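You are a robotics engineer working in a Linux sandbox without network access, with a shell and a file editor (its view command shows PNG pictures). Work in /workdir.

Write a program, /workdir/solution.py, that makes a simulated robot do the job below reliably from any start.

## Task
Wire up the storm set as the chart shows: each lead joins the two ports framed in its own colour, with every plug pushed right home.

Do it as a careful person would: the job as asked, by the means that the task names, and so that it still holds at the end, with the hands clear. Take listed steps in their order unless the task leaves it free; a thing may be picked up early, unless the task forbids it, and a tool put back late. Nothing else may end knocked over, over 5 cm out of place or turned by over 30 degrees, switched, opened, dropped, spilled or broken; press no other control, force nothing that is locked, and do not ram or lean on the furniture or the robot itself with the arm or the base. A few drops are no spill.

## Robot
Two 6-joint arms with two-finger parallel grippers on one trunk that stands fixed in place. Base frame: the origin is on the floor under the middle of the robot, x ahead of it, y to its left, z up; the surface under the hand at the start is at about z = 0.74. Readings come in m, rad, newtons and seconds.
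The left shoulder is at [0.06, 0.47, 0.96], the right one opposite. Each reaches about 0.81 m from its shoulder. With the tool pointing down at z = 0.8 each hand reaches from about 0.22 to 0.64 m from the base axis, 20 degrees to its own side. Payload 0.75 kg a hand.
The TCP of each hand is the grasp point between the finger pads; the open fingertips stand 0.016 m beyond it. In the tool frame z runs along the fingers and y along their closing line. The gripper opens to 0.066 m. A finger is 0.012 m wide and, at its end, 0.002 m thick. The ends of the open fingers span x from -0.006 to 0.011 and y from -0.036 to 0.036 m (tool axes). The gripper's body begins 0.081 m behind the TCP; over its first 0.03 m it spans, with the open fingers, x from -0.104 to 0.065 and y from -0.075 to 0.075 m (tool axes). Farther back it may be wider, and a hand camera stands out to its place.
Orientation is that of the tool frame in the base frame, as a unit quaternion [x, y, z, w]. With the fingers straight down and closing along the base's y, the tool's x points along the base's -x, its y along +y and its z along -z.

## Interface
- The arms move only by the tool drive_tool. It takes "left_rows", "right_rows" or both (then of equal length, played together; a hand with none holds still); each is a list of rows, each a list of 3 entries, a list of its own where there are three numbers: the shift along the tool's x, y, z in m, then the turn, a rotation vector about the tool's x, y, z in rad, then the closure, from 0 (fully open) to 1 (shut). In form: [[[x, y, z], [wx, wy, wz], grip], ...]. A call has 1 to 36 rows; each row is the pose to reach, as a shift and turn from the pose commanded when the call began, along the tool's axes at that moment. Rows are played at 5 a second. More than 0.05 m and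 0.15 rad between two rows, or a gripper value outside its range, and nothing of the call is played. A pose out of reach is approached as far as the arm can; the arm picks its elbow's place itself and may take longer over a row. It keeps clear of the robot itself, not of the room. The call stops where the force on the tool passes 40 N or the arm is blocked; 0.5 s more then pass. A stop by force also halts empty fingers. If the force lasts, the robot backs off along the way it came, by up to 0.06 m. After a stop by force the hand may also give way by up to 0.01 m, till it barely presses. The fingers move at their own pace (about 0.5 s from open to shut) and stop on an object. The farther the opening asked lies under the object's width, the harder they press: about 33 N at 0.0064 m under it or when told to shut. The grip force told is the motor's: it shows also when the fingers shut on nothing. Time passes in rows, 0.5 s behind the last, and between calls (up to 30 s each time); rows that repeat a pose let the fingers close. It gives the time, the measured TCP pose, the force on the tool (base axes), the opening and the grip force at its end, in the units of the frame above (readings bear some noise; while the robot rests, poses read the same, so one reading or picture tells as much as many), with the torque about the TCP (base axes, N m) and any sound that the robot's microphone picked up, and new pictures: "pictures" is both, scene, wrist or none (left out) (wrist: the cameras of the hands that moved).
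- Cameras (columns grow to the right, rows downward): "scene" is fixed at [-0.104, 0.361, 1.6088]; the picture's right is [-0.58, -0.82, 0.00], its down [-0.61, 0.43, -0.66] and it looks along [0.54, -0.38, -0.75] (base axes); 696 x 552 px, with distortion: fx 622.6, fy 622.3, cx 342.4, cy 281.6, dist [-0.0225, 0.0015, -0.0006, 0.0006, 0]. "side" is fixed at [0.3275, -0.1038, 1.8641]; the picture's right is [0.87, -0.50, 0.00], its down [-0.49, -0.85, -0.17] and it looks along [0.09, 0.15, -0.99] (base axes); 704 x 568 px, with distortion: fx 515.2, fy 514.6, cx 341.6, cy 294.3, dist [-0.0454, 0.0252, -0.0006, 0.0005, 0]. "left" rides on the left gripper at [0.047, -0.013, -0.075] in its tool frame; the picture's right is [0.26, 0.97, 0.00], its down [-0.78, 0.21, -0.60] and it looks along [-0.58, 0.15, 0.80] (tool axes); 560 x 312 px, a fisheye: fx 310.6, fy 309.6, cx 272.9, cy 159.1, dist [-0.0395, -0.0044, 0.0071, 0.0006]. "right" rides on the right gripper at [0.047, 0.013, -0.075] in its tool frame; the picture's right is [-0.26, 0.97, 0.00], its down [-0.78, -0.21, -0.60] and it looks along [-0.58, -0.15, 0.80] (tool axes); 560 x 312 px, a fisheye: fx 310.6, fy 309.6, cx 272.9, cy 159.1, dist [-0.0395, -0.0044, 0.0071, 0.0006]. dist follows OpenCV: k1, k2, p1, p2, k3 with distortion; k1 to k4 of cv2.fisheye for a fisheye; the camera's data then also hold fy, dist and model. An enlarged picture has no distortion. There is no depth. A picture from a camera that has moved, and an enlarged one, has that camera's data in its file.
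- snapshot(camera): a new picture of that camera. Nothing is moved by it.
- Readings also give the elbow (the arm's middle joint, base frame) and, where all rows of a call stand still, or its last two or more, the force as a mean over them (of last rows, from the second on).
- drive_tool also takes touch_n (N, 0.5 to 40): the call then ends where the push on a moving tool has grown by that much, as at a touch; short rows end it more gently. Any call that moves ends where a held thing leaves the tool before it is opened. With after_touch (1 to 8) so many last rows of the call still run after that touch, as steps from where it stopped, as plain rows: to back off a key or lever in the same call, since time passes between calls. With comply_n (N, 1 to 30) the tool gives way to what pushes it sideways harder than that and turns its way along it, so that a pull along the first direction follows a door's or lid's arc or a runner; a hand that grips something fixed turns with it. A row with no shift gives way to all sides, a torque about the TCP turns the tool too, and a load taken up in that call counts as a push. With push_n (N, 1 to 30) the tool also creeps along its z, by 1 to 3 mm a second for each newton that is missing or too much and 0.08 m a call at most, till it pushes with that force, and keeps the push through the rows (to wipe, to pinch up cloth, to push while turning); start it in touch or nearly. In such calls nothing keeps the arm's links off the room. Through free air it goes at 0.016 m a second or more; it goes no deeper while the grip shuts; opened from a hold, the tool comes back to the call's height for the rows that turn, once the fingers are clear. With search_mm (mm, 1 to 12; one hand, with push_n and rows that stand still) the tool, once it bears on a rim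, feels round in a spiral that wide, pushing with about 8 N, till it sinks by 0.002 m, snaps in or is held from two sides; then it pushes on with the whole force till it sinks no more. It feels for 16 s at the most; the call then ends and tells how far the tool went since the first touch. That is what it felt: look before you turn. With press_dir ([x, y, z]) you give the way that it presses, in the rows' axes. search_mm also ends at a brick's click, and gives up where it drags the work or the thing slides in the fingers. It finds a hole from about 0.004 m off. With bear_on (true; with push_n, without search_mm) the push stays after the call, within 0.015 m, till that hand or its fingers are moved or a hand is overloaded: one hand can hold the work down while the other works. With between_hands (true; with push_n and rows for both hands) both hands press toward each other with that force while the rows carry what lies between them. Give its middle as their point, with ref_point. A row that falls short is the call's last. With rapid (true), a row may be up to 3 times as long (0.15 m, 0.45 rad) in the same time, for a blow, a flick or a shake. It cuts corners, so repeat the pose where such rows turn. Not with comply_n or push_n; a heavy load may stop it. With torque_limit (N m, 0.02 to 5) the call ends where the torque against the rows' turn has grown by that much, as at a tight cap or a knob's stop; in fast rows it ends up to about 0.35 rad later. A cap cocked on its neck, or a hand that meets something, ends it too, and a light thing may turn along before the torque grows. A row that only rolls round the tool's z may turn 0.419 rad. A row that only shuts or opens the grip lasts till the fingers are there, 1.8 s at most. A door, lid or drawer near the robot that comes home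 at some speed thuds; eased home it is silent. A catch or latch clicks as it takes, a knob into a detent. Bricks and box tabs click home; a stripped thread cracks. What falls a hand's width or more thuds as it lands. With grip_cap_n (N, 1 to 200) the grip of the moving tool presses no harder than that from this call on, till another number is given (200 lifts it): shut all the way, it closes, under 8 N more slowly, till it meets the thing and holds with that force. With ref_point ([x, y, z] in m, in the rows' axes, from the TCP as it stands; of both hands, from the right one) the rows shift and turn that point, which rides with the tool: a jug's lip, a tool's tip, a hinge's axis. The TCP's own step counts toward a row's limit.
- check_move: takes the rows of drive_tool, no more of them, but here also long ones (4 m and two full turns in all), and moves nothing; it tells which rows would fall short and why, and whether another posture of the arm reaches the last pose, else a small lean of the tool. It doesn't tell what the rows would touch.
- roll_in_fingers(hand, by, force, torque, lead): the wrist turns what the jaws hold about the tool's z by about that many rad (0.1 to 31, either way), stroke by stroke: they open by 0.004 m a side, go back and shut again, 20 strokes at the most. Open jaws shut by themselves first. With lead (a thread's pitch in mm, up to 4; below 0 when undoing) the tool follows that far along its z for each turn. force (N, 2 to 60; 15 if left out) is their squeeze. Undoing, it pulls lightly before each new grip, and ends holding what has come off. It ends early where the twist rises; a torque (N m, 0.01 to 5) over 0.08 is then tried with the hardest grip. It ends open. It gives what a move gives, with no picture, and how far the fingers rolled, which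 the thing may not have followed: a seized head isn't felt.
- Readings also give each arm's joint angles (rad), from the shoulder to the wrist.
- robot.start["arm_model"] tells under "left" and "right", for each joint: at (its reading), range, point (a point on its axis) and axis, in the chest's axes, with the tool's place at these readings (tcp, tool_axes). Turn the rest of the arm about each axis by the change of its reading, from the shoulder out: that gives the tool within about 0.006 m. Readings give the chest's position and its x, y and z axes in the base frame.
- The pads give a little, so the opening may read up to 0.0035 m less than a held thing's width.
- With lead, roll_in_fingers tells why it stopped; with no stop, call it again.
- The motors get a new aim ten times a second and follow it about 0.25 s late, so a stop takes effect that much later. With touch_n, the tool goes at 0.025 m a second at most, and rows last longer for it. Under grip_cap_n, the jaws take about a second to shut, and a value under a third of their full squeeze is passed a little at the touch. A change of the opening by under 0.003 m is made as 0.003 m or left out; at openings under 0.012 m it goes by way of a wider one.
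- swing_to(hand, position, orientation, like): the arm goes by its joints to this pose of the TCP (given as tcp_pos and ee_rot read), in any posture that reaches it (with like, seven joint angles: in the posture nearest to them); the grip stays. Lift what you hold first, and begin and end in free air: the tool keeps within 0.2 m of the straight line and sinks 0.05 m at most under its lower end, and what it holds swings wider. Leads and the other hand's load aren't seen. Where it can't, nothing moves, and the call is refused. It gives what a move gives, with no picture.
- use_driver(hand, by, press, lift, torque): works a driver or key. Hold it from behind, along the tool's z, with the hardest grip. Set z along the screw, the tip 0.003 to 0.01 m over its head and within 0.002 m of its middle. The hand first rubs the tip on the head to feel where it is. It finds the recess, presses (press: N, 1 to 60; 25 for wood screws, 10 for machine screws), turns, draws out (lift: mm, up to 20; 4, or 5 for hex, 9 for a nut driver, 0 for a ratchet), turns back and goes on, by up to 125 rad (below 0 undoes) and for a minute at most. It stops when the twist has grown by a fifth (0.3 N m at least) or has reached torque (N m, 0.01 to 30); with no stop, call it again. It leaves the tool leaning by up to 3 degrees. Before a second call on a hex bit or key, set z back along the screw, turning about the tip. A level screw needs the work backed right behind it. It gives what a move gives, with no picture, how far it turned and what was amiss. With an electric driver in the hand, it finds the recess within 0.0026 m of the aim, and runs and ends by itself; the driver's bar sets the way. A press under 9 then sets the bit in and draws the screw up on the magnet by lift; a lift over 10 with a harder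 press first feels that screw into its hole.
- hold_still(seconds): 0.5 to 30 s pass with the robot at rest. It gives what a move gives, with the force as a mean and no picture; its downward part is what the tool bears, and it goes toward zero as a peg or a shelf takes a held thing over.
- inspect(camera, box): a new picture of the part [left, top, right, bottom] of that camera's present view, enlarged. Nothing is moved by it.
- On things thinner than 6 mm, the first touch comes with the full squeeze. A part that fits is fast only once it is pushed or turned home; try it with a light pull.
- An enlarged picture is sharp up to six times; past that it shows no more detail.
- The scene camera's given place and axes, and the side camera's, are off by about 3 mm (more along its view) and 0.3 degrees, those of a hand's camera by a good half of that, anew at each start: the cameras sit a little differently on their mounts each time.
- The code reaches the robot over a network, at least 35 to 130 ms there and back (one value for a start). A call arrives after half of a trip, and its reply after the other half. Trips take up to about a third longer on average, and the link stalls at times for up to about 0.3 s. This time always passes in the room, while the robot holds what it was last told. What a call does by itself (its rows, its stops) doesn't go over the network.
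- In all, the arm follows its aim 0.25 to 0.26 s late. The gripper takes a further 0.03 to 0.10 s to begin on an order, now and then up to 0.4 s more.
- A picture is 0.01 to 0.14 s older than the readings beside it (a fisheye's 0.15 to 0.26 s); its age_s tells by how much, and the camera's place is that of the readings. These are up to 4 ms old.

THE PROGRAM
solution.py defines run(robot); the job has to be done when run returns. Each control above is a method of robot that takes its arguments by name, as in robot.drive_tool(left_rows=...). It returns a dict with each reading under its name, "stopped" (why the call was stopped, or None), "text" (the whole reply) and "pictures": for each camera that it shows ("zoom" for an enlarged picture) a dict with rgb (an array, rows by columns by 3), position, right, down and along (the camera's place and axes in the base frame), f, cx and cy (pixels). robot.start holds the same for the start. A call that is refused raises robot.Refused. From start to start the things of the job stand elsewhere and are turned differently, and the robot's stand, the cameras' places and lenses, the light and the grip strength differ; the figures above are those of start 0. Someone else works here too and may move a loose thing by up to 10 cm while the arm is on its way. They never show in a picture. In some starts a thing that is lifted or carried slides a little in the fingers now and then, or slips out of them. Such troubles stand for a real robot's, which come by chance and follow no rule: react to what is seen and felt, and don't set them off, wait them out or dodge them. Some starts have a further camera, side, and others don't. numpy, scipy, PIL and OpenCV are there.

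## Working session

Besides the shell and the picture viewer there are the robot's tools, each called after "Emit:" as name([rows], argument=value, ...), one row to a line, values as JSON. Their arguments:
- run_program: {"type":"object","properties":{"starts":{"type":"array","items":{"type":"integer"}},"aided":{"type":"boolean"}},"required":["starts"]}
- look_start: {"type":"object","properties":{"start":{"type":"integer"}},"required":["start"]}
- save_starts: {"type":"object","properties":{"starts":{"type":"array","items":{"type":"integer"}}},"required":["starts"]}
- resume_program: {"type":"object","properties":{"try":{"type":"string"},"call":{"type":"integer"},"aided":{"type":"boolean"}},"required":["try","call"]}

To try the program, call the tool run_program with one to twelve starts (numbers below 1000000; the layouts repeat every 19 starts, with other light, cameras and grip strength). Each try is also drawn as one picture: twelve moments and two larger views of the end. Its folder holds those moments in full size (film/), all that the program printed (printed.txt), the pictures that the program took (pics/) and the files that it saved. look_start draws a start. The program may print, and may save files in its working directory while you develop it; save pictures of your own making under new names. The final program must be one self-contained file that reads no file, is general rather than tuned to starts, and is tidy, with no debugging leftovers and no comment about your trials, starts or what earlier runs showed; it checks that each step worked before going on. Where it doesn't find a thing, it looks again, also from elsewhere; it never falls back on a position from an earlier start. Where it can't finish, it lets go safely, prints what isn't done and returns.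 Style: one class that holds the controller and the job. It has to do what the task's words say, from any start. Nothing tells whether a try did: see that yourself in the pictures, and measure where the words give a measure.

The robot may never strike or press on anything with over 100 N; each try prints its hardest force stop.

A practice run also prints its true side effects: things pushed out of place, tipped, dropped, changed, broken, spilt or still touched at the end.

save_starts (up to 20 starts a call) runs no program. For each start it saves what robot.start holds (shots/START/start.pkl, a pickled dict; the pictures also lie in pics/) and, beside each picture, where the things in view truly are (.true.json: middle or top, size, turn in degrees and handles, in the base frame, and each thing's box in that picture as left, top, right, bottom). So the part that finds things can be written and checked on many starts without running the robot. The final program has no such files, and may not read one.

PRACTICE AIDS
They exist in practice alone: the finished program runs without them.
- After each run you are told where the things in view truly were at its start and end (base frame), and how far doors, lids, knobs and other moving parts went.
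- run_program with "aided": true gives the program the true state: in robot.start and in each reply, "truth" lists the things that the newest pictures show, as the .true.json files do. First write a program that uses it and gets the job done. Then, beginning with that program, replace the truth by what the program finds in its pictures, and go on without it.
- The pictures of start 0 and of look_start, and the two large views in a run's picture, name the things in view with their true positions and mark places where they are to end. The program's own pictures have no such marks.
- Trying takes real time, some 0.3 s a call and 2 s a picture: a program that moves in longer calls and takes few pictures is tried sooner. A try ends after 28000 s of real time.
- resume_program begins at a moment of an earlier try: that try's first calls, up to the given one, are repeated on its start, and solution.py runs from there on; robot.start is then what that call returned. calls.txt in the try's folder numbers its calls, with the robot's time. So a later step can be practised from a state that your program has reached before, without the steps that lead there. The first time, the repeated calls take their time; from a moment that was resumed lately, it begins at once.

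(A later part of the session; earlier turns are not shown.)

```bash
cd /workdir && cat src/e_survey.py src/f_planning.py
```

```text
    # ------------------------------------------------------------ looking

    def place_camera(self, hand, q, errors):
        """Where a hand's camera is when its arm's joints read q."""
        p, R = forward(SIDES[hand], q + errors[:6])
        mount_p, mount_R = self.arms[hand].mount
        return moved(p + R @ mount_p, R @ mount_R, errors[6:])

    def look(self, hand, target=None, radius=None):
        """An enlarged picture from a hand's camera: of all between the fingers, or round a target."""
        arm = self.arms[hand]
        height, width = arm.lens["rgb"].shape[:2]
        centre, half = np.array([arm.lens["cx"], arm.lens["cy"]]), height // 2 - 2
        if target is not None:
            p, R = self.place_camera(hand, self.joints(hand) - arm.errors[:6], arm.errors)
            sight = (target - p) @ R
            aside = max(length(sight[:2]), 1e-9)
            centre = centre + arm.lens["f"] * np.arctan2(aside, sight[2]) * sight[:2] / aside
            half = int(np.clip(arm.lens["f"] * np.arctan2(radius, length(sight)), 40, half))
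        left, top = np.clip(centre - half, 0, [width - 2 * half, height - 2 * half]).astype(int).tolist()
        picture = self.robot.inspect(camera=hand, box=[left, top, left + 2 * half, top + 2 * half])["pictures"]["zoom"]
        p, R = camera_pose(picture)
        axes = R @ arm.mount[1].T
        view = Record(hand=hand, rgb=picture["rgb"], f=picture["f"], c=np.array([picture["cx"], picture["cy"]]),
                      q=inverse(arm.side, p - axes @ arm.mount[0], axes), opening=self.grip_width(hand))
        return self.placed(view)

    def placed(self, view):
        view.p, view.R = self.place_camera(view.hand, view.q, self.arms[view.hand].errors)
        return view

    def overhead(self, hand, y):
        """The pose from which a hand sees the table round y, from its front edge to the devices."""
        x = max(self.row.p[0] - 0.2, STAND_FRONT + 0.075)
        tilt = np.arctan2(self.row.p[0] - 0.06 - x, 0.27) - np.radians(36)
        return np.array([x, y - 0.035 * SIDES[hand], self.table + 0.2]), hand_axes(0, tilt)

    def parked(self, hand):
        return self.overhead(hand, 0.46 * SIDES[hand])

    def sweep(self, shift=0.0):
        """Pictures of the whole table."""
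        views = []
        for left, right in ((0.07, -0.49), (0.21, -0.35), (0.35, -0.21), (0.49, -0.07)):
            self.arms["left"].opening = self.arms["right"].opening = FULL_OPENING
            self.travel({"left": self.overhead("left", left + shift), "right": self.overhead("right", right - shift)})
            views += [self.look(hand) for hand in SIDES]
        return views

    # ------------------------------------------------------------ finding the ports

    def note_frames(self, view):
        for frame in find_frames(view):
            if self.row and abs(self.distance_to_row(frame.p)) > 0.06:
                continue
            port = next((port for port in self.ports
                         if port.colour == frame.colour and abs(port.p[1] - frame.p[1]) < 0.045), None)
            if port is None:
                port = Record(colour=frame.colour, p=frame.p, R=np.eye(3), kind=None, face=None, filled=False,
                              short=0.0, pushes=0)
                self.ports.append(port)
            self.sightings.append(Record(view=view, port=port, corners=frame.corners))

    def calibrate_mounts(self, views):
        """Find how each camera sits on its hand from the fingers, which stay dark in all its pictures."""
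        for hand, arm in self.arms.items():
            own = [view for view in views if view.hand == hand]
            brightest = np.max([colour_strength(view.rgb, "white") for view in own], axis=0)
            darkness = -blur(np.sqrt(np.minimum(brightest, np.median(brightest))), 0.8)
            fit = fit_outline(own[0], darkness, finger_outline(own[0], arm.mount), np.zeros(6), np.zeros(6),
                              [0.002] * 3 + [0.003] * 3, [20, 10, 4, 2])
            if fit and fit.share > 0.7:
                arm.mount_error = fit.x

    def calibrate(self):
        """Find the errors of the joints' readings and of the cameras' mounts together with the ports' places.

        All frames lie in one upright plane at one height, and must look so from every posture.
        """
        def unpack(x):
            axes = about_z(x[26])
            return {"left": x[:12], "right": x[12:24]}, Record(p=np.array([x[24], 0, x[25]]), R=axes), x[27:]

        def misses(x):
            errors, row, places = unpack(x)
            places = {id(port): place for port, place in zip(self.ports, places)}
            cameras, result = {}, [(x[:27] - expected) / spread]
            for seen in self.sightings:
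                view = seen.view
                if id(view) not in cameras:
                    p, R = self.place_camera(view.hand, view.q, errors[view.hand])
                    cameras[id(view)] = Record(p=p, R=R, f=view.f, c=view.c)
                corners = (FRAME_CORNERS + places[id(seen.port)] * Y) @ row.R.T + row.p
                miss = project(cameras[id(view)], corners) - seen.corners
                result += [miss.mean(0) / (0.0025 * view.f), (miss - miss.mean(0)).ravel() / (0.2 + 0.0002 * view.f)]
            return np.concatenate(result)

        expected = np.r_[np.zeros(6), self.arms["left"].mount_error, np.zeros(6), self.arms["right"].mount_error,
                         0, TABLE_HEIGHT + PORT_HEIGHT, 0]
        spread = np.r_[np.tile([0.02, 0.012, 0.012, 0.04, 0.04, 0.06] + [5e-5] * 3 + [0.002] * 3, 2), 100, 0.002, 0.01]
        start = np.r_[self.arms["left"].errors, self.arms["right"].errors, self.row.p[[0, 2]], 0,
                      [port.p[1] for port in self.ports]]
        fit = least_squares(misses, start, loss="soft_l1", x_scale=0.01, ftol=1e-4, max_nfev=25)
        errors, self.row, places = unpack(fit.x)
        self.table = self.row.p[2] - PORT_HEIGHT
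        for hand, arm in self.arms.items():
            arm.errors = errors[hand]
        for port, place in zip(self.ports, places):
            port.p, port.R = self.row.p + place * self.row.R[:, 1], self.row.R

    def find_row(self):
        """Look ahead from well back until some frames show where the devices stand."""
        for y, height, tilt in ((0.17, 0.17, 15), (0.3, 0.15, 25), (0.12, 0.2, 0), (0.24, 0.13, 32)):
            for hand, side in SIDES.items():
                self.swing(hand, np.array([0.28, y * side, TABLE_HEIGHT + height]), hand_axes(0, np.radians(tilt)))
            self.play({hand: [arm.command] for hand, arm in self.arms.items()})
            for hand in SIDES:
                self.note_frames(self.look(hand))
            if len(self.ports) >= 2:
                face = np.median([port.p[0] for port in self.ports])
                self.row = Record(p=np.array([face, 0, TABLE_HEIGHT + PORT_HEIGHT]), R=np.eye(3))
                return
        raise RuntimeError("no ports were found")

    def look_along_row(self, stations):
        """Look at the row from closer by; each station is a place along it and a heading."""
        for y, yaw in stations:
            self.travel({hand: (np.array([self.row.p[0] - 0.13, y * side, self.table + 0.12]),
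                                hand_axes(np.radians(yaw) * side, np.radians(15))) for hand, side in SIDES.items()})
            for hand in SIDES:
                self.note_frames(self.look(hand))
        self.calibrate()

    def study_ports(self):
        """Look at each port from where its plug will come, to learn its kind and how its face looks."""
        visits = {hand: [] for hand in SIDES}
        for port in sorted(self.ports, key=lambda port: -port.p[1]):
            if port.face is None:
                poses = [(hand, port.p - 0.075 * X + 0.025 * Z, hand_axes(0, np.radians(tilt), np.radians(roll)))
                         for tilt, roll in ((40, 0), (35, 20), (35, -20), (10, 0)) for hand in SIDES]
                hand, *pose = min(poses, key=lambda pose: round(self.strain(*pose), 1))
                visits[hand].append((port, pose))
        close_ups = []
        while any(visits.values()):
            now = {hand: queue.pop(0) for hand, queue in visits.items() if queue}
            self.travel({hand: now[hand][1] if hand in now else self.parked(hand) for hand in SIDES})
            for hand, (port, _) in now.items():
                close_ups.append((port, self.look(hand, port.p, 0.048)))
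                self.note_frames(close_ups[-1][1])
        self.calibrate()
        for port, view in close_ups:
            for frame in find_frames(self.placed(view)):
                if frame.colour == port.colour and length(frame.p - port.p) < 0.005:
                    port.kind, port.face = port_kind(view, frame), learn_face(view, frame)

    def missing_colours(self, ports):
        return [colour for colour in COLOURS if sum(port.colour == colour for port in ports) != 2]

    def find_ports(self):
        """Find all ports and calibrate the arms on them; returns pictures of the table taken on the way."""
        self.find_row()
        views = self.sweep()
        self.calibrate_mounts(views)
        for view in views:
            self.note_frames(view)
        self.look_along_row([(0.36, -40), (0.2, 45)])
        for stations in ([(0.14, -35), (0.26, 0), (0.42, 0)], [(0.2, -20), (0.34, 20)], []):
            self.study_ports()
            self.ports = [port for port in self.ports if port.face is not None]
            self.sightings = [seen for seen in self.sightings if seen.port.face is not None]
            if not stations or not self.missing_colours(self.ports):
                break
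            self.look_along_row(stations)
        return [self.placed(view) for view in views]

    # ------------------------------------------------------------ finding the plugs

    def start_map(self, views):
        x, y = np.meshgrid(np.arange(0.15, self.row.p[0] + 0.1, MAP_PITCH), np.arange(-0.7, 0.7, MAP_PITCH),
                           indexing="ij")
        self.grid = np.stack([x, y, 0 * x + self.table + BODY_HALF["round"][2]], -1)
        self.labels = np.full(x.shape, UNSEEN)
        for view in views:
            self.map_table(view)

    def map_table(self, view):
        """Bring the map and the list of loose plugs up to date; returns the plugs that the picture shows."""
        arm = self.arms[view.hand]
        labels = label_table(view, self.grid, finger_mask(view, moved(*arm.mount, arm.errors[6:])))
        labels[self.distance_to_devices(self.grid) < 0] = OTHER
        self.labels = np.where(labels == UNSEEN, self.labels, labels)
        for plug in self.plugs:
            plug.lost |= labels[map_cells(self.grid, plug.p)] == BARE
        shown = []
        for seen in find_plugs(view, self.grid, labels):
            if all(distance_to_segment(self.seated(port).p, view.p, seen.p) > 0.02
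                   for port in self.ports if port.filled and port.colour == seen.colour):
                shown.append(self.note_plug(seen, shown))
        return shown

    def note_plug(self, seen, taken=()):
        """Enter a sighting in the list of loose plugs. Of a lead's two ends, the flatter one is its flat plug."""
        kinds = sorted(port.kind for port in self.open_ports(seen.colour))
        ends = self.loose_ends(seen.colour)
        matches = [end for end in ends if not any(end is other for other in taken)
                   and (length(end.p - seen.p) < 0.12 or end.lost and len(ends) == len(kinds))]
        plug = min(matches, key=lambda end: length(end.p - seen.p), default=None)
        if plug is None:
            if len(ends) == len(kinds):
                return None
            plug = altered(seen, kind=kinds[0 if seen.flatness > 0 else -1], anchored=False, tries=0, failures=0)
            ends.append(plug)
            self.plugs.append(plug)
        plug.p, plug.R, plug.lost, plug.flatness = seen.p, seen.R, False, max(plug.flatness, seen.flatness)
        if len(ends) == 2:
            self.spans.setdefault(plug.colour, length(ends[0].p - ends[1].p))
            for end, kind in zip(sorted(ends, key=lambda end: -end.flatness), kinds):
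                end.kind = kind
        return plug

    def open_ports(self, colour):
        return [port for port in self.ports if port.colour == colour and not port.filled]

    def loose_ends(self, colour):
        return [plug for plug in self.plugs if plug.colour == colour]

    def located(self):
        return [plug for plug in self.plugs if not plug.lost]

    def go_over(self, place):
        """Bring the nearer hand to where it sees a place from above, unless it is about there; returns that hand."""
        hand = "left" if place[1] > 0 else "right"
        position, axes = self.overhead(hand, place[1])
        if not any(self.is_at(hand, position + aside * Y, axes) for aside in np.linspace(-0.04, 0.04, 17)):
            self.arms[hand].opening = FULL_OPENING
            self.bring(hand, position, axes)
        return hand

    # ------------------------------------------------------------ how the leads lie

    def seated(self, port, depth=None, roll=0.0):
        """A plug whose tip is `depth` inside a port: right home, unless told otherwise."""
        short = 0 if depth is None else TIP_LENGTH[port.kind] - depth
        return Record(colour=port.colour, kind=port.kind, R=port.R @ about_x(roll), anchored=True,
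                      p=behind(port, BODY_HALF[port.kind][0] + short))

    def far_end(self, plug):
        """The other end of a loose plug's lead; if that hasn't been seen yet, where it is likely to be."""
        ends = self.plugs + [self.seated(port) for port in self.ports if port.filled]
        likely = altered(plug, p=behind(plug, 0.3), R=plug.R @ about_z(np.pi), kind=None)
        return next((end for end in ends if end.colour == plug.colour and end is not plug), likely)

    def port_for(self, plug):
        """The port for a plug; two alike ends go to their ports without crossing."""
        ports = [port for port in self.open_ports(plug.colour) if port.kind == plug.kind]
        return max(ports, key=lambda port: port.p[1] * (plug.p[1] - self.far_end(plug).p[1]))

    def cord_length(self, colour):
        """A length that a lead's cord has at least, between the boots."""
        places = [port.p[1] for port in self.ports if port.colour == colour]
        return max(self.spans.get(colour, 0) - 2 * BOOT_END, np.ptp(places) + 0.02)

    def slack(self, plug, place):
        """How much cord is to spare with a plug at another place; below zero, it pulls at the far end."""
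        span = length(behind(place, BOOT_END) - behind(self.far_end(plug), BOOT_END))
        return self.cord_length(plug.colour) - span

    def crowds(self, plug, place, other):
        """Whether a plug, put at a place, would hem another one in or may lay its cord on it."""
        far_end = self.far_end(plug)
        near, far = behind(place, STIFF_END), behind(far_end, STIFF_END if far_end.anchored else BOOT_END)
        spare = max(self.slack(plug, place), 0)
        points = np.array([other.p, behind(other, 0.03)])
        in_loop = length(points - near) + length(points - far) < length(near - far) + spare + 0.012
        stirred = far_end.anchored | (length(points - near) < 0.14 + spare / 2)
        beside = place.anchored and self.distance_to_row(other.p) < 0.085 and abs(other.p[1] - place.p[1]) < 0.085
        return beside or (in_loop & stirred).any()

    def crowded(self, plug, place):
        return [other for other in self.located() if other.colour != plug.colour and self.crowds(plug, place, other)]

    def share_of(self, labels, plug, points):
        return np.isin(self.labels[map_cells(self.grid, plug.p + points @ plug.R.T)], labels).mean()

    def foreign_share(self, plug, points):
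        return self.share_of([index for index, colour in enumerate(COLOURS) if colour != plug.colour], plug, points)

    def cord_beside(self, plug):
        """Whether another lead's cord lies where the jaws would close on a plug."""
        width = BODY_HALF[plug.kind][1]
        jaw = patch(-0.012, 0.012, width, width + JAW_ROOM / 2 + 0.003)
        return max(self.foreign_share(plug, jaw * [1, side, 1]) for side in (-1, 1)) > 0.12

    def covered(self, plug):
        """Whether another cord lies over a plug or cuts across the first stretch of its cord."""
        if self.foreign_share(plug, patch(-0.02, 0.012, -0.0045, 0.005)) > 0.08:
            return True
        _, pieces = cv2.connectedComponents((self.labels == COLOURS.index(plug.colour)).astype(np.uint8))
        piece = pieces[map_cells(self.grid, plug.p + patch(-0.012, 0.012, -0.004, 0.004) @ plug.R.T)].max()
        cut = length((self.grid[pieces == piece] - plug.p)[:, :2]).max() < 0.045
        return cut and self.foreign_share(plug, patch(-0.055, -0.02, -0.018, 0.018)) > 0.05

    def clutter(self, spot):
        """How unfit a spot on the table is for a plug."""
        own = [BARE, COLOURS.index(spot.colour)]
        under, around = patch(-0.02, 0.026, -0.015, 0.016), patch(-0.036, 0.04, -0.03, 0.031)
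        return (12 * (1 - self.share_of(own, spot, under)) + 2 * (1 - self.share_of(own, spot, around))
                + 6 * self.share_of([OTHER], spot, around))

    # ------------------------------------------------------------ planning

    def grasp(self, hand, plug, tilt, roll=0.0, backwards=False, lift=0.0):
        """A grasp across a plug's middle, with the fingertips as low as the table lets them."""
        half, level = BODY_HALF[plug.kind], about_z(heading(plug.R)) @ about_x(roll)
        axes = level @ hand_axes(np.pi * backwards, tilt)
        tips = finger_edges(2 * half[1])[:, 1:3].reshape(-1, 3) @ axes.T
        height = 0.0015 * (1 - abs(np.sin(roll))) + lift
        rise = (height - half[2] - tips[:, 2].min()) / level[2, 2]
        position = plug.p + level @ [0.001 - tips.mean(0) @ level[:, 0], 0, rise]
        return Record(hand=hand, tilt=tilt, roll=roll, backwards=backwards, lift=lift, pose=(position, axes),
                      opening=2 * half[1] + JAW_ROOM + 0.005 * abs(np.sin(roll)),
                      grip=Record(p=axes.T @ (plug.p - position), R=axes.T @ level))

    def pose_cost(self, hand, pose, opening, plug):
        """How awkward it is for a hand to come to a pose at a plug, and to leave it."""
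        poses = [pose, drawn_back(*pose, LOOK_BACK)]
        strain = max(self.strain(hand, *pose) for pose in poses)
        if strain == np.inf:
            return np.inf
        room = min(self.clearance(*pose, opening, plug) for pose in poses)
        return strain + 2 * max(0, 1 - room / 0.01) ** 2 + (np.inf if room < -0.003 else 0)

    def way_in(self, hand, port, grip):
        """The cost of the easiest way to bring a gripped plug into a port, and the plug's roll on it."""
        ways = [(np.inf, 0.0)]
        for roll in np.radians([0, -15, 15, -30, 30] if port.kind == "round" else [0]):
            home, start = (self.seated(port, depth, roll) for depth in (None, -0.04))
            pose = hand_pose(home.p, home.R, grip)
            strain = max(self.strain(hand, *pose), self.strain(hand, *hand_pose(start.p + 0.02 * Z, start.R, grip)))
            room = self.clearance(*pose, 2 * BODY_HALF[port.kind][1] + JAW_ROOM, home)
            if room > 0.001:
                ways.append((strain + 0.7 * abs(roll) + max(0, 1 - room / 0.006), roll))
        return min(ways)

    def direct_grasps(self, plug, port, rolls=(0, -8, 8, -15, 15, -22, 22)):
        """The grasps with which a plug can go straight on into its port, best first."""
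        grasps = []
        for hand, tilt, roll in product(SIDES, PLUGGING_TILTS, np.radians(rolls)):
            grasp = self.grasp(hand, plug, tilt, roll)
            grasp.cost = (self.pose_cost(hand, grasp.pose, grasp.opening, plug) + 3 * roll ** 2
                          + 2 * (tilt - PLUGGING_TILTS[0]))
            if grasp.cost < np.inf:
                cost, roll = self.way_in(hand, port, grasp.grip)
                home = self.seated(port, roll=roll)
                grasp.cost += cost + 0.3 * self.twist(hand, grasp.pose, hand_pose(home.p, home.R, grasp.grip))
                grasps.append(grasp)
        return sorted((grasp for grasp in grasps if grasp.cost < 2.2), key=lambda grasp: grasp.cost)

    def fetching_grasps(self, plug, lift=0.0):
        """All grasps with which a plug can be taken from where it lies, best first."""
        grasps = []
        for hand, tilt, roll, backwards in product(SIDES, np.radians([0, -15, 15, 30]), np.radians(range(-36, 37, 6)),
                                                   (False, True)):
            grasp = self.grasp(hand, plug, tilt, roll, backwards, lift * (abs(roll) < 0.25))
            grasp.cost = (self.pose_cost(hand, grasp.pose, grasp.opening, plug) + 3 * roll ** 2 + 0.3 * abs(tilt)
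                          + 0.1 * backwards)
            grasps.append(grasp)
        return sorted((grasp for grasp in grasps if grasp.cost < np.inf), key=lambda grasp: grasp.cost)

    def release_pose(self, hand, spot):
        """The pose for letting go of the held plug. A flat one that is held on edge is tipped so that it falls flat."""
        load = self.arms[hand].load
        if not load.on_edge:
            return hand_pose(spot.p + 0.0015 * Z, spot.R, load.grip)
        return hand_pose(spot.p + 0.018 * Z, spot.R @ about_x(0.85 * (-1) ** (load.plug.tries // 2)), load.grip)

    def free_spot(self, hand, make_way_for=None):
        """Where to lay the held plug: on bare table, within its cord's reach, and well placed to be plugged in."""
        plug, here = self.arms[hand].load.plug, self.held_plug(hand)
        port, anchored = self.port_for(plug), self.far_end(plug).anchored
        spots = []
        for back, aside, yaw in product(np.arange(0.09, 0.23, 0.012), np.arange(-0.12, 0.121, 0.02),
                                        np.radians(range(-75, 76, 15))):
            spot = altered(plug, R=about_z(heading(here.R) + yaw),
                           p=np.array([self.row.p[0] - back, here.p[1] + aside, self.grid[0, 0, 2]]))
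            pull = max(0, 0.012 - self.slack(plug, spot))
            if not anchored or pull <= max(0, 0.012 - self.slack(plug, plug)):
                spot.cost = 4 * length(spot.p - here.p) + 0.5 * abs(yaw) + 10 * pull + self.clutter(spot)
                spots.append(spot)
        best = Record(cost=np.inf)
        for spot in sorted(spots, key=lambda spot: spot.cost):
            if spot.cost > best.cost:
                break
            pose = self.release_pose(hand, spot)
            spot.cost += self.pose_cost(hand, pose, 0.03, plug) + 0.5 * len(self.crowded(plug, spot))
            if make_way_for:
                spot.cost += 2 * self.crowds(make_way_for, self.seated(self.port_for(make_way_for)), spot)
            if spot.cost < best.cost:
                spot.cost += min([grasp.cost for grasp in self.direct_grasps(spot, port, rolls=[0])] + [4])
                spot.cost += 0.3 * self.twist(hand, self.pose(hand), pose)
                best = min(best, spot, key=lambda spot: spot.cost)
        if best.cost == np.inf:
            raise RuntimeError(f"there is no room to lay the {plug.colour} plug down")
        return best

    def cord_points(self, colour):
        """The points of the map that a lead's cord runs through, less stray specks."""
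        _, pieces, sizes, _ = cv2.connectedComponentsWithStats(lead_mask(self.labels, colour))
        return self.grid[(self.labels == COLOURS.index(colour)) & (sizes[pieces, cv2.CC_STAT_AREA] > 100)]

    def cord_stretches(self, plug):
        """Stretches of a plug's cord, not far from it, that lie clear enough to be gripped."""
        points, stretches = self.cord_points(plug.colour), []
        for point in points[abs(length(points - plug.p) - 0.08) < 0.04]:
            if all(length(point - stretch.p) > 0.015 for stretch in stretches):
                near = points[length(points - point) < 0.012]
                _, spread, axes = np.linalg.svd(near - near.mean(0), full_matrices=False)
                stretch = Record(colour=plug.colour, kind="cord", p=near.mean(0) - 0.005 * Z, R=about_z(heading(axes.T)))
                if (len(near) > 25 and spread[1] < 0.4 * spread[0]
                        and self.foreign_share(stretch, patch(-0.012, 0.012, -0.014, 0.015)) < 0.03):
                    stretches.append(stretch)
        return stretches

    def plan_drag(self, plug):
        """A grasp on a plug's cord, and a shift of it that trails the plug to a better place."""
        far_end, plans = self.far_end(plug), []
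        for stretch in self.cord_stretches(plug):
            leash, rest = length(plug.p - stretch.p), length(far_end.p - stretch.p)
            for grasp, angle, way in product(self.fetching_grasps(stretch)[:1], np.radians(range(0, 360, 20)),
                                             (0.05, 0.07, 0.09)):
                shift = way * about_z(angle)[:, 0]
                end = stretch.p + shift
                axes = about_z(heading((plug.p - end)[:, None]))
                spot = altered(plug, p=end + leash * axes[:, 0], R=axes)
                taut = length(far_end.p - end) > max(rest, self.cord_length(plug.colour) - leash)
                if length(plug.p - end) > leash + 0.025 and not (taut and far_end.anchored):
                    pose = grasp.pose[0] + shift, grasp.pose[1]
                    cost = (grasp.cost + self.pose_cost(grasp.hand, pose, grasp.opening, plug) + 5 * leash + taut
                            + self.clutter(spot) + self.clutter(altered(stretch, p=end)) / 2
                            + 30 * max(0, 0.1 - self.distance_to_row(spot.p)))
                    plans.append(Record(cost=cost, grasp=grasp, shift=shift, spot=spot))
        return min((plan for plan in plans if plan.cost < np.inf), key=lambda plan: plan.cost, default=None)
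```

```bash
cd /workdir && cat src/g_handling.py src/h_job.py dev/harness.py
```

```text
    # ------------------------------------------------------------ handling a plug

    def look_closely(self, hand, plug):
        """A plug as it lies before the open fingers: level as a rule, else tipped in some way."""
        view, yaws = self.look(hand, plug.p, 0.04), np.outer([-0.15, 0.15], np.eye(6)[5])
        seen = fit_plug(view, plug, [0.006, 0.006, 0.003, 0.06, 0.08, 0.15], 0.006, yaws)
        if quality(seen) < 0.65:
            tipped = [altered(plug, R=plug.R @ about_y(pitch) @ about_x(roll))
                      for pitch in (0, -0.3, 0.3) for roll in np.radians([0, -45, 45, 90])]
            seen = max([seen] + [fit_plug(view, guess, [0.008] * 3 + [0.15] * 3, 0.012, yaws) for guess in tipped],
                       key=quality)
        if seen is None or not -0.009 < seen.p[2] - plug.p[2] < 0.025:
            raise RuntimeError(f"the {plug.colour} plug is not where it was seen")
        return seen

    def close_on(self, grasp):
        """Go in to a grasp and shut the fingers. Rolled ones narrow first, to keep the lower one off the table."""
        hand = grasp.hand
        self.move(hand, *drawn_back(*grasp.pose, LOOK_BACK / 2), pace=0.012)
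        if abs(grasp.roll) > 0.3:
            self.move(hand, *drawn_back(*grasp.pose, 0.006 * abs(grasp.roll) / np.cos(grasp.tilt)), pace=0.008, hold=1)
            self.set_fingers(hand, grasp.opening - 0.007)
        self.move(hand, *grasp.pose, pace=0.008, hold=1)
        self.set_fingers(hand, 0)

    def take(self, plug, grasp):
        """Look at a plug from close by, grip it and check that it is between the fingers."""
        hand, arm = grasp.hand, self.arms[grasp.hand]
        arm.opening = grasp.opening
        self.bring(hand, *drawn_back(*grasp.pose, LOOK_BACK))
        seen = self.look_closely(hand, plug)
        grasp = self.grasp(hand, seen, grasp.tilt, grasp.roll, grasp.backwards, grasp.lift)
        if self.clearance(*grasp.pose, grasp.opening, plug) < -0.006 or self.strain(hand, *grasp.pose) == np.inf:
            raise RuntimeError(f"the {plug.colour} plug has moved out of reach")
        self.close_on(grasp)
        arm.load = Record(plug=plug, grip=grasp.grip, on_edge=False, seen=False, given_up=False)
        self.check_load(hand)

    def check_load(self, hand):
        load = self.arms[hand].load
        if self.grip_width(hand) < 0.009:
            self.arms[hand].load = None
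            raise RuntimeError(f"the {load.plug.colour} plug is not between the fingers")

    def lift(self, hand):
        """Lift the gripped plug; tells whether it lies squarely between the fingers, with nothing else."""
        load, pose = self.arms[hand].load, self.pose(hand)
        self.move(hand, *drawn_back(*pose, LOOK_BACK), pace=0.012, hold=2)
        self.check_load(hand)
        extra = self.grip_width(hand) + 0.001 - 2 * BODY_HALF[load.plug.kind][1]
        if extra > 0.002 and self.foreign_share(load.plug, patch(-0.015, 0.015, -0.021, 0.022)) > 0.03:
            self.move(hand, pose[0] + 0.002 * Z, pose[1], pace=0.01, hold=1)
            self.let_go(hand)
            raise RuntimeError(f"a cord was caught with the {load.plug.colour} plug")
        load.on_edge = extra < -0.0025
        return abs(extra) < 0.0012

    def held_plug(self, hand):
        load, (p, R) = self.arms[hand].load, self.pose(hand)
        return altered(load.plug, p=p + R @ load.grip.p, R=R @ load.grip.R)

    def measure_grip(self, hand, view):
        """See how the plug lies between the fingers."""
        load, (p, R) = self.arms[hand].load, self.pose(hand)
        squared = R @ about_y(np.arctan2(-load.grip.R[2, 0], load.grip.R[0, 0]))
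        squared = squared @ about_x(np.pi * (load.grip.R[1, 1] < 0))
        expected = altered(load.plug, p=p + R @ (load.grip.p * [1, 0, 1]), R=squared)
        trials = [[along, 0, 0, 0, pitch, 0] for along in (-0.005, 0, 0.005) for pitch in np.arange(-0.45, 0.46, 0.15)]
        seen = fit_plug(view, expected, [0.005, 0.0005, 0.005, 0.02, 0.3, 0.012], 0.004, trials, held=True)
        if seen:
            load.grip, load.seen = Record(p=R.T @ (seen.p - p), R=R.T @ seen.R), True

    def let_go(self, hand):
        """Take all force off what is held, open the fingers a little and draw back from it."""
        arm = self.arms[hand]
        pose = self.pose(hand)
        self.move(hand, *pose, force=np.zeros(3))
        self.set_fingers(hand, min(max(self.grip_width(hand), 0.01) + JAW_ROOM, FULL_OPENING))
        arm.load = None
        self.move(hand, *drawn_back(*pose, LOOK_BACK), pace=0.012, hold=2)

    def lay_down(self, hand, make_way_for=None):
        plug, spot = self.arms[hand].load.plug, self.free_spot(hand, make_way_for)
        position, axes = self.release_pose(hand, spot)
        self.bring(hand, position + 0.03 * Z, axes)
        self.check_load(hand)
        self.move(hand, position, axes, pace=0.01, hold=1)
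        self.let_go(hand)
        self.note_move(plug, spot)

    def note_move(self, plug, place):
        """Enter where a plug now is, and reckon where its cord has drawn a loose far end."""
        far_end, pull = self.far_end(plug), -self.slack(plug, place)
        if pull > 0 and not far_end.anchored:
            way = (place.p - far_end.p) * [1, 1, 0]
            far_end.p = far_end.p + way * pull / length(way)
        plug.p, plug.R = place.p, place.R

    def drag(self, plug, plan):
        """Draw a plug out by its cord, from under another cord or from where it can't be taken."""
        hand = plan.grasp.hand
        self.arms[hand].opening = plan.grasp.opening
        self.bring(hand, *drawn_back(*plan.grasp.pose, LOOK_BACK))
        self.close_on(plan.grasp)
        position, axes = plan.grasp.pose
        self.move(hand, position + 0.01 * Z, axes, pace=0.01)
        if self.grip_width(hand) < 0.001:
            raise RuntimeError(f"the {plug.colour} cord is not between the fingers")
        self.move(hand, position + 0.01 * Z + plan.shift, axes, pace=0.012)
        self.move(hand, position + 0.003 * Z + plan.shift, axes, pace=0.01)
        self.let_go(hand)
        plug.p, plug.R = plan.spot.p, plan.spot.R

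    # ------------------------------------------------------------ plugging in

    def tip_in(self, hand, port):
        """Where the held plug's tip is, along the port's axes."""
        plug = self.held_plug(hand)
        return (behind(plug, -BODY_HALF[plug.kind][0] - TIP_LENGTH[plug.kind]) - port.p) @ port.R

    def steer(self, hand, port, depth, roll, aside=np.zeros(3), **how):
        aim = self.seated(port, depth, roll)
        self.move(hand, *hand_pose(aim.p + port.R @ aside, aim.R, self.arms[hand].load.grip), **how)
        self.check_load(hand)

    def sight(self, hand, port):
        """Measure the held plug and its port in one picture; returns the port as seen from here."""
        view = self.look(hand, (self.held_plug(hand).p + port.p) / 2, 0.045)
        self.measure_grip(hand, view)
        return track_port(view, port)

    def push_home(self, hand, port, roll, aside=np.zeros(3)):
        """Push harder and harder until the plug snaps in; gives up early where the tip is not in the hole."""
        snaps = self.sounds.count("snap")
        for force in np.arange(0, 18, 2.5):
            depth = self.tip_in(hand, port)[0]
            self.steer(hand, port, max(depth, 0.001) + 0.003, roll, aside, hold=1, force=force * port.R[:, 0])
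            push = -port.R[:, 0] @ self.reading[hand + "_contact_force"]
            if self.sounds.count("snap") > snaps:
                return True
            if push > 30 or (force > 0 and self.tip_in(hand, port)[0] < 0.0015):
                break
        return False

    def plug_in(self, hand, port):
        """Steer the held plug into a port; tells whether it went in, or else still holds it clear of the port."""
        load = self.arms[hand].load
        _, roll = self.way_in(hand, port, load.grip)
        start = self.seated(port, -0.04, roll)
        self.bring(hand, *hand_pose(start.p + 0.02 * Z, start.R, load.grip))
        self.check_load(hand)
        seen = port
        for aside in 0.001 * np.array([[0, 0, 0], [0, 0, 0], [0, 0, 1], [0, 0, -1], [0, 1, 0], [0, -1, 0]]):
            self.steer(hand, seen, -0.018, roll, aside, pace=0.008, hold=2)
            seen = self.sight(hand, seen)
            if not load.seen or self.way_in(hand, port, load.grip)[0] == np.inf:
                break
            self.steer(hand, seen, -0.008, roll, aside, pace=0.006, hold=2)
            seen = self.sight(hand, seen)
            for depth in (-0.005, -0.002, 0.001):
                self.steer(hand, seen, depth, roll, aside, pace=0.004)
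            if self.push_home(hand, seen, roll, aside) or self.tip_in(hand, seen)[0] > 0.006:
                return True
        self.steer(hand, seen, -0.04, roll, 0.02 * Z)
        return False

    def push_again(self, port):
        """Grip a plug that is in its port but not right home, and push it on."""
        port.pushes += 1
        plug = self.seated(port, TIP_LENGTH[port.kind] - port.short)
        for grasp in self.direct_grasps(plug, port, rolls=(0, -15, 15))[:1]:
            self.take(plug, grasp)
            self.push_home(grasp.hand, self.sight(grasp.hand, port), grasp.roll)
            self.let_go(grasp.hand)
            self.check_port(grasp.hand, port)

    def check_port(self, hand, port):
        """See how far the plug in a port is from home, or whether it has come out."""
        view = self.look(hand, behind(port, 0.007), 0.045)
        home = self.seated(track_port(view, port))
        trials = [[-short, 0, 0, roll, 0, 0] for short in (0, 0.003, 0.006) for roll in (-0.5, -0.25, 0, 0.25, 0.5)]
        seen = fit_plug(view, home, [0.005, 0.0003, 0.0003, 0.4, 0.02, 0.02], 0.001, trials)
        bare_frame = any(length(frame.p - port.p) < 0.01 for frame in find_frames(view))
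        if quality(seen) > 0.45 and not bare_frame:
            port.short = (home.p - seen.p) @ home.R[:, 0]
        elif bare_frame or not shows_colour(view, home):
            port.filled, port.short = False, 0.0
            self.plugs.append(altered(home, p=self.grid[map_cells(self.grid, behind(home, 0.03))], lost=True, tries=0,
                                      failures=0, anchored=False, flatness=2 * (port.kind == "flat") - 1))

    # ------------------------------------------------------------ the job

    def in_the_way(self, plug):
        return [other for other in self.crowded(plug, self.seated(self.port_for(plug))) if other.tries < 2]

    def order(self, plug):
        """How much a plug should wait: for those that it would crowd, and for its lead's flat end, which may tip."""
        far_end = self.far_end(plug)
        return (len(self.in_the_way(plug)) + 1.5 * (far_end.kind == "flat" and not far_end.anchored)
                + 0.6 * self.covered(plug) + 0.3 * plug.failures + (0.05 * plug.tries - 0.55) * (plug.tries > 0)
                + 2 * self.distance_to_devices(plug.p) + 2 * max(0, self.slack(plug, self.seated(self.port_for(plug)))))

    def next_plugs(self):
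        """The plug that is due and the one to handle now, which is another if that has to make way for it."""
        due = min((plug for plug in self.located() if plug.tries < MOST_TRIES), key=self.order, default=None)
        return due, due and min(self.in_the_way(due), key=lambda plug: self.distance_to_devices(plug.p), default=due)

    def handle(self, plug, due):
        """Plug a plug in if it can be taken rightly for that, or else bring it to where it can."""
        port, lift = self.port_for(plug), 0.004 * self.cord_beside(plug)
        direct = self.direct_grasps(plug, port) if plug is due and not lift else []
        grasps = direct or self.fetching_grasps(plug, lift)
        plug.tries, plug.failures, self.idle_sweeps = plug.tries + 1, plug.failures + 1, 0
        if not grasps or plug.failures % 3 == 0 or (self.covered(plug) and plug.tries % 4):
            plan = self.plan_drag(plug)
            if plan:
                self.drag(plug, plan)
                plug.failures = 0
                return
        if not grasps:
            raise RuntimeError(f"the {plug.colour} plug can't be taken where it lies")
        hand = grasps[0].hand
        self.take(plug, grasps[0])
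        if self.lift(hand) and direct:
            if self.plug_in(hand, port):
                self.note_move(plug, self.seated(port))
                self.plugs, port.filled = [other for other in self.plugs if other is not plug], True
                self.let_go(hand)
                self.check_port(hand, port)
                return
        else:
            self.measure_grip(hand, self.look(hand, self.held_plug(hand).p, 0.03))
            plug.failures -= 1
        self.lay_down(hand, None if plug is due else due)

    def search(self):
        """Look all over the table, from other places each time. If that doesn't help, draw a lost plug out."""
        for view in self.sweep(0.035 * ((self.idle_sweeps + 2) % 3 - 1)):
            self.map_table(view)
        self.idle_sweeps += 1
        if self.idle_sweeps >= 2 and self.next_plugs()[0] is None:
            for plug in self.plugs:
                points = self.cord_points(plug.colour)
                if plug.tries < MOST_TRIES and len(points):
                    plug.p, plug.tries = points[length(points - self.far_end(plug).p).argmax()], plug.tries + 2
                    plan = self.plan_drag(plug)
                    if plan:
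                        return self.drag(plug, plan)

    def check_ports(self):
        self.sounds.clear()
        for port in sorted(self.ports, key=lambda port: port.p[1]):
            if port.filled:
                self.check_port(self.go_over(port.p), port)

    def step(self):
        """Do the next thing that is needed; tells whether there was any."""
        if "pop" in self.sounds:
            self.check_ports()
        for port in self.ports:
            if port.short > HOME_WITHIN and port.pushes < 3:
                self.push_again(port)
                return True
        due, plug = self.next_plugs()
        missing = len(self.located()) < sum(not port.filled for port in self.ports)
        if missing and self.idle_sweeps < (1 if due else 6):
            self.search()
        elif due:
            shown = self.map_table(self.look(self.go_over(plug.p)))
            plug.lost = not any(plug is other for other in shown)
            due, plug = self.next_plugs()
            if plug and any(plug is other for other in shown):
                self.handle(plug, due)
        elif self.sounds:
            self.check_ports()
        else:
            return False
        return True

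    def recover(self):
        """After a setback, lay down whatever is held and get the hands clear."""
        for hand, arm in self.arms.items():
            if arm.load and not arm.load.plug.anchored and not arm.load.given_up:
                arm.load.given_up = True
                p, R = self.pose(hand)
                self.move(hand, p - max(0, 0.06 - self.distance_to_devices(self.held_plug(hand).p)) * X, R, pace=0.01)
                self.check_load(hand)
                self.lay_down(hand)
            elif arm.load and not arm.load.plug.anchored:
                plug, arm.load = self.held_plug(hand), None
                p, R = self.pose(hand)
                self.move(hand, p + (self.grid[0, 0, 2] + 0.005 - plug.p[2]) * Z, R, pace=0.01, hold=1)
            if arm.opening == 0:
                self.let_go(hand)
            elif self.pose(hand)[0][2] < self.table + 0.025:
                self.move(hand, *drawn_back(*self.pose(hand), LOOK_BACK / 2), pace=0.012)

    def attempt(self, action):
        """Carry out an action. If it fails, recover and tell that more is to do."""
        failed = False
        for task in (action, self.recover, self.recover, self.recover):
            try:
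                return task() or failed
            except (RuntimeError, self.robot.Refused) as setback:
                print("Setback:", setback)
                failed = True
        return True

    def wire_up(self):
        self.start_map(self.find_ports())
        for _ in range(200):
            if not self.attempt(self.step):
                break
        self.attempt(lambda: self.travel({hand: self.parked(hand) for hand in SIDES}))
        undone = [f"a {port.colour} plug is not home" for port in self.ports
                  if not port.filled or port.short > HOME_WITHIN]
        undone += [f"a {colour} port was not found" for colour in self.missing_colours(self.ports)]
        print("Not done: " + "; ".join(undone) if undone else "All plugs are home.")


import pickle, time, traceback, copy, sys
np.set_printoptions(precision=4, suppress=True, linewidth=200)
class Tap:
    def __init__(s, robot): s._r=robot; s.start=robot.start; s.Refused=robot.Refused; s.log=[]; s.real=0; s.job=None
    def __getattr__(s, name):
        def call(**k):
            t=time.time(); o=getattr(s._r,name)(**k); s.real+=time.time()-t
            s.log.append(dict(call=(name,k),**{a:b for a,b in o.items() if a!='pictures'}))
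            if o.get('stopped'): note('      STOP',o['stopped'][:110])
            for l in o['text'].split('\n'):
                if 'out of reach' in l: note('      REACH',l[-120:])
            if o.get('heard') and o['heard']!='snap': note('      HEARD',o['heard'])
            return o
        return call
VIEWS=[]; NOTES=open('notes.txt','w'); TAP=[]; MAPS=[]
def note(*a): print('%3d'%len(TAP[0].log),*a,file=NOTES,flush=True)
mm=lambda v:'['+' '.join('%.1f'%(1e3*a) for a in np.atleast_1d(v))+']'
dg=lambda v:'['+' '.join('%.1f'%np.degrees(a) for a in np.atleast_1d(v))+']'
nm=lambda p:p.colour[0]+p.kind[0]
_fit=fit_plug
def fit_plug(view,plug,spread,span,trials=(),held=False):
    r=_fit(view,plug,spread,span,trials,held)
    if view.target:
        if not hasattr(view,'fit') or quality(r)>quality(view.fit['result']): view.fit=dict(plug=copy.copy(plug),spread=spread,span=span,trials=trials,held=held,result=r)
        view.fits=getattr(view,'fits',0)+1
    return r
def fitnote(view):
    plug,r=view.fit['plug'],view.fit['result']
    return 'n%d '%view.fits+('None' if r is None else mm(plug.R.T@(r.p-plug.p))+dg(turn_between(about_z(heading(plug.R)),r.R))+' q%.2f z%.1f'%(r.quality,r.p[2]*1e3))
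class Dev(StormSet):
    def look(s,*a,**k):
        v=StormSet.look(s,*a,**k); v.call=len(s.robot.log); v.truth=s.robot.log[-1].get('truth'); v.tag=traceback.extract_stack()[-2].name; v.target=a[1:]; v.tool=s.pose(v.hand); VIEWS.append(v); return v
    def start_map(s,views):
        note('row',s.row.p,'yaw %.2f'%np.degrees(s.row.R[1,0]),' '.join('%s%.0f'%(nm(p),p.p[1]*1e3) for p in sorted(s.ports,key=lambda p:-p.p[1])))
        for h,a in s.arms.items(): note('   ',h,dg(a.errors[:6]),mm(a.errors[6:9]))
        StormSet.start_map(s,views); note('plugs',len(s.plugs))
    def search(s): note('search lost',[nm(p) for p in s.plugs if p.lost]); return StormSet.search(s)
    def handle(s,plug,due):
        note('HANDLE',nm(plug),'' if plug is due else 'for '+nm(due),'t%.0f d%.0f y%.0f yaw%.0f port%.0f try%d f%d'%(s.reading['time_s'],s.distance_to_devices(plug.p)*1e3,plug.p[1]*1e3,np.degrees(heading(plug.R)),s.port_for(plug).p[1]*1e3,plug.tries,plug.failures),'CORD' if s.cord_beside(plug) else '','COVERED' if s.covered(plug) else '')
        MAPS.append(dict(call=len(s.robot.log),labels=s.labels.astype(np.int8),plugs=copy.deepcopy(s.plugs),filled=[p.filled for p in s.ports],plug=copy.copy(plug),due=copy.copy(due)))
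        return StormSet.handle(s,plug,due)
    def look_closely(s,hand,plug):
        try: return StormSet.look_closely(s,hand,plug)
        finally: note('    close',fitnote(VIEWS[-1]))
    def take(s,plug,g):
        note('  take %s t%.0f r%.0f b%d l%.0f c%.2f'%(g.hand,np.degrees(g.tilt),np.degrees(g.roll),g.backwards,g.lift*1e3,getattr(g,'cost',0)))
        StormSet.take(s,plug,g)
    def close_on(s,g):
        StormSet.close_on(s,g); note('    width',mm(s.grip_width(g.hand)),'F',s.reading[g.hand+'_contact_force'],'want grip',mm(g.grip.p))
    def lift(s,hand):
        r=StormSet.lift(s,hand); note('    lifted',mm(s.grip_width(hand)),'' if r else 'ASKEW','ON EDGE' if s.arms[hand].load.on_edge else ''); return r
    def drag(s,plug,plan):
        g=plan.grasp; note('  DRAG %s t%.0f r%.0f'%(g.hand,np.degrees(g.tilt),np.degrees(g.roll)),'at',mm(g.pose[0]-plug.p),'by',mm(plan.shift),'c%.2f'%plan.cost); StormSet.drag(s,plug,plan)
    def move(s,hand,p,R,**k):
        StormSet.move(s,hand,p,R,**k); s.miss=R.T@(s.pose(hand)[0]-p)
    def set_fingers(s,hand,o):
        if o==0: note('    at grasp, tool miss',mm(s.miss),'F',s.reading[hand+'_contact_force'])
        StormSet.set_fingers(s,hand,o)
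    def measure_grip(s,hand,view):
        StormSet.measure_grip(s,hand,view); g=s.arms[hand].load.grip; f=view.fit['result']
        note('    grip',f is not None,mm(g.p),'tilt %.1f yaw %.1f roll %.1f'%tuple(np.degrees([np.arctan2(g.R[2,0],-g.R[0,0]),g.R[1,0],g.R[1,2]])),'q%.2f'%f.quality if f else '','w',mm(s.grip_width(hand)))
    def sight(s,hand,port):
        r=StormSet.sight(s,hand,port); note('    port moved',mm(r.p-port.p),dg(turn_between(port.R,r.R)),'tip',mm(s.tip_in(hand,r))); return r
    def steer(s,hand,port,depth,roll,aside=np.zeros(3),**k):
        StormSet.steer(s,hand,port,depth,roll,aside,**k)
        note('      steer %.1f r%.0f'%(depth*1e3,np.degrees(roll)),'ff%.1f'%length(k['force']) if 'force' in k else '','tip',mm(s.tip_in(hand,port)),'F',s.reading[hand+'_contact_force'],s.reading.get('heard') or '')
    def push_home(s,*a):
        r=StormSet.push_home(s,*a)
        if not r: note('  NOSNAP')
        return r
    def push_again(s,port): note('AGAIN',nm(port),mm(port.short)); StormSet.push_again(s,port)
    def free_spot(s,*a):
        spot=StormSet.free_spot(s,*a); note('  lay at d%.0f y%.0f yaw%.0f c%.2f'%(s.distance_to_row(spot.p)*1e3,spot.p[1]*1e3,np.degrees(heading(spot.R)),spot.cost)); return spot
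    def check_ports(s): note('CHECK'); StormSet.check_ports(s)
    def check_port(s,hand,port):
        StormSet.check_port(s,hand,port); note('  short',nm(port),mm(port.short) if port.filled else 'GONE',fitnote(VIEWS[-1]))
    def attempt(s,action):
        def wrapped():
            try: return action()
            except (RuntimeError,s.robot.Refused) as e:
                note('SETBACK',str(e)[:120],[f.name for f in traceback.extract_tb(sys.exc_info()[2])][-6:]); raise
        return StormSet.attempt(s,wrapped)
def state(job): return {k:v for k,v in vars(job).items() if k!='robot'}
def dump(job,tap,t0):
    pickle.dump(dict(log=tap.log,views=VIEWS,state=state(job),start=tap.start,maps=MAPS),open('log.pkl','wb'))
    note('real %.0f robot-calls %.0f cpu %.0f calls %d pics %d time %.0f'%(time.time()-t0,tap.real,time.process_time(),len(tap.log),len(VIEWS),job.reading['time_s']))
def run(robot):
    t0=time.time(); tap=Tap(robot); TAP.append(tap); job=Dev(tap)
    try: job.wire_up()
    finally: dump(job,tap,t0)
```

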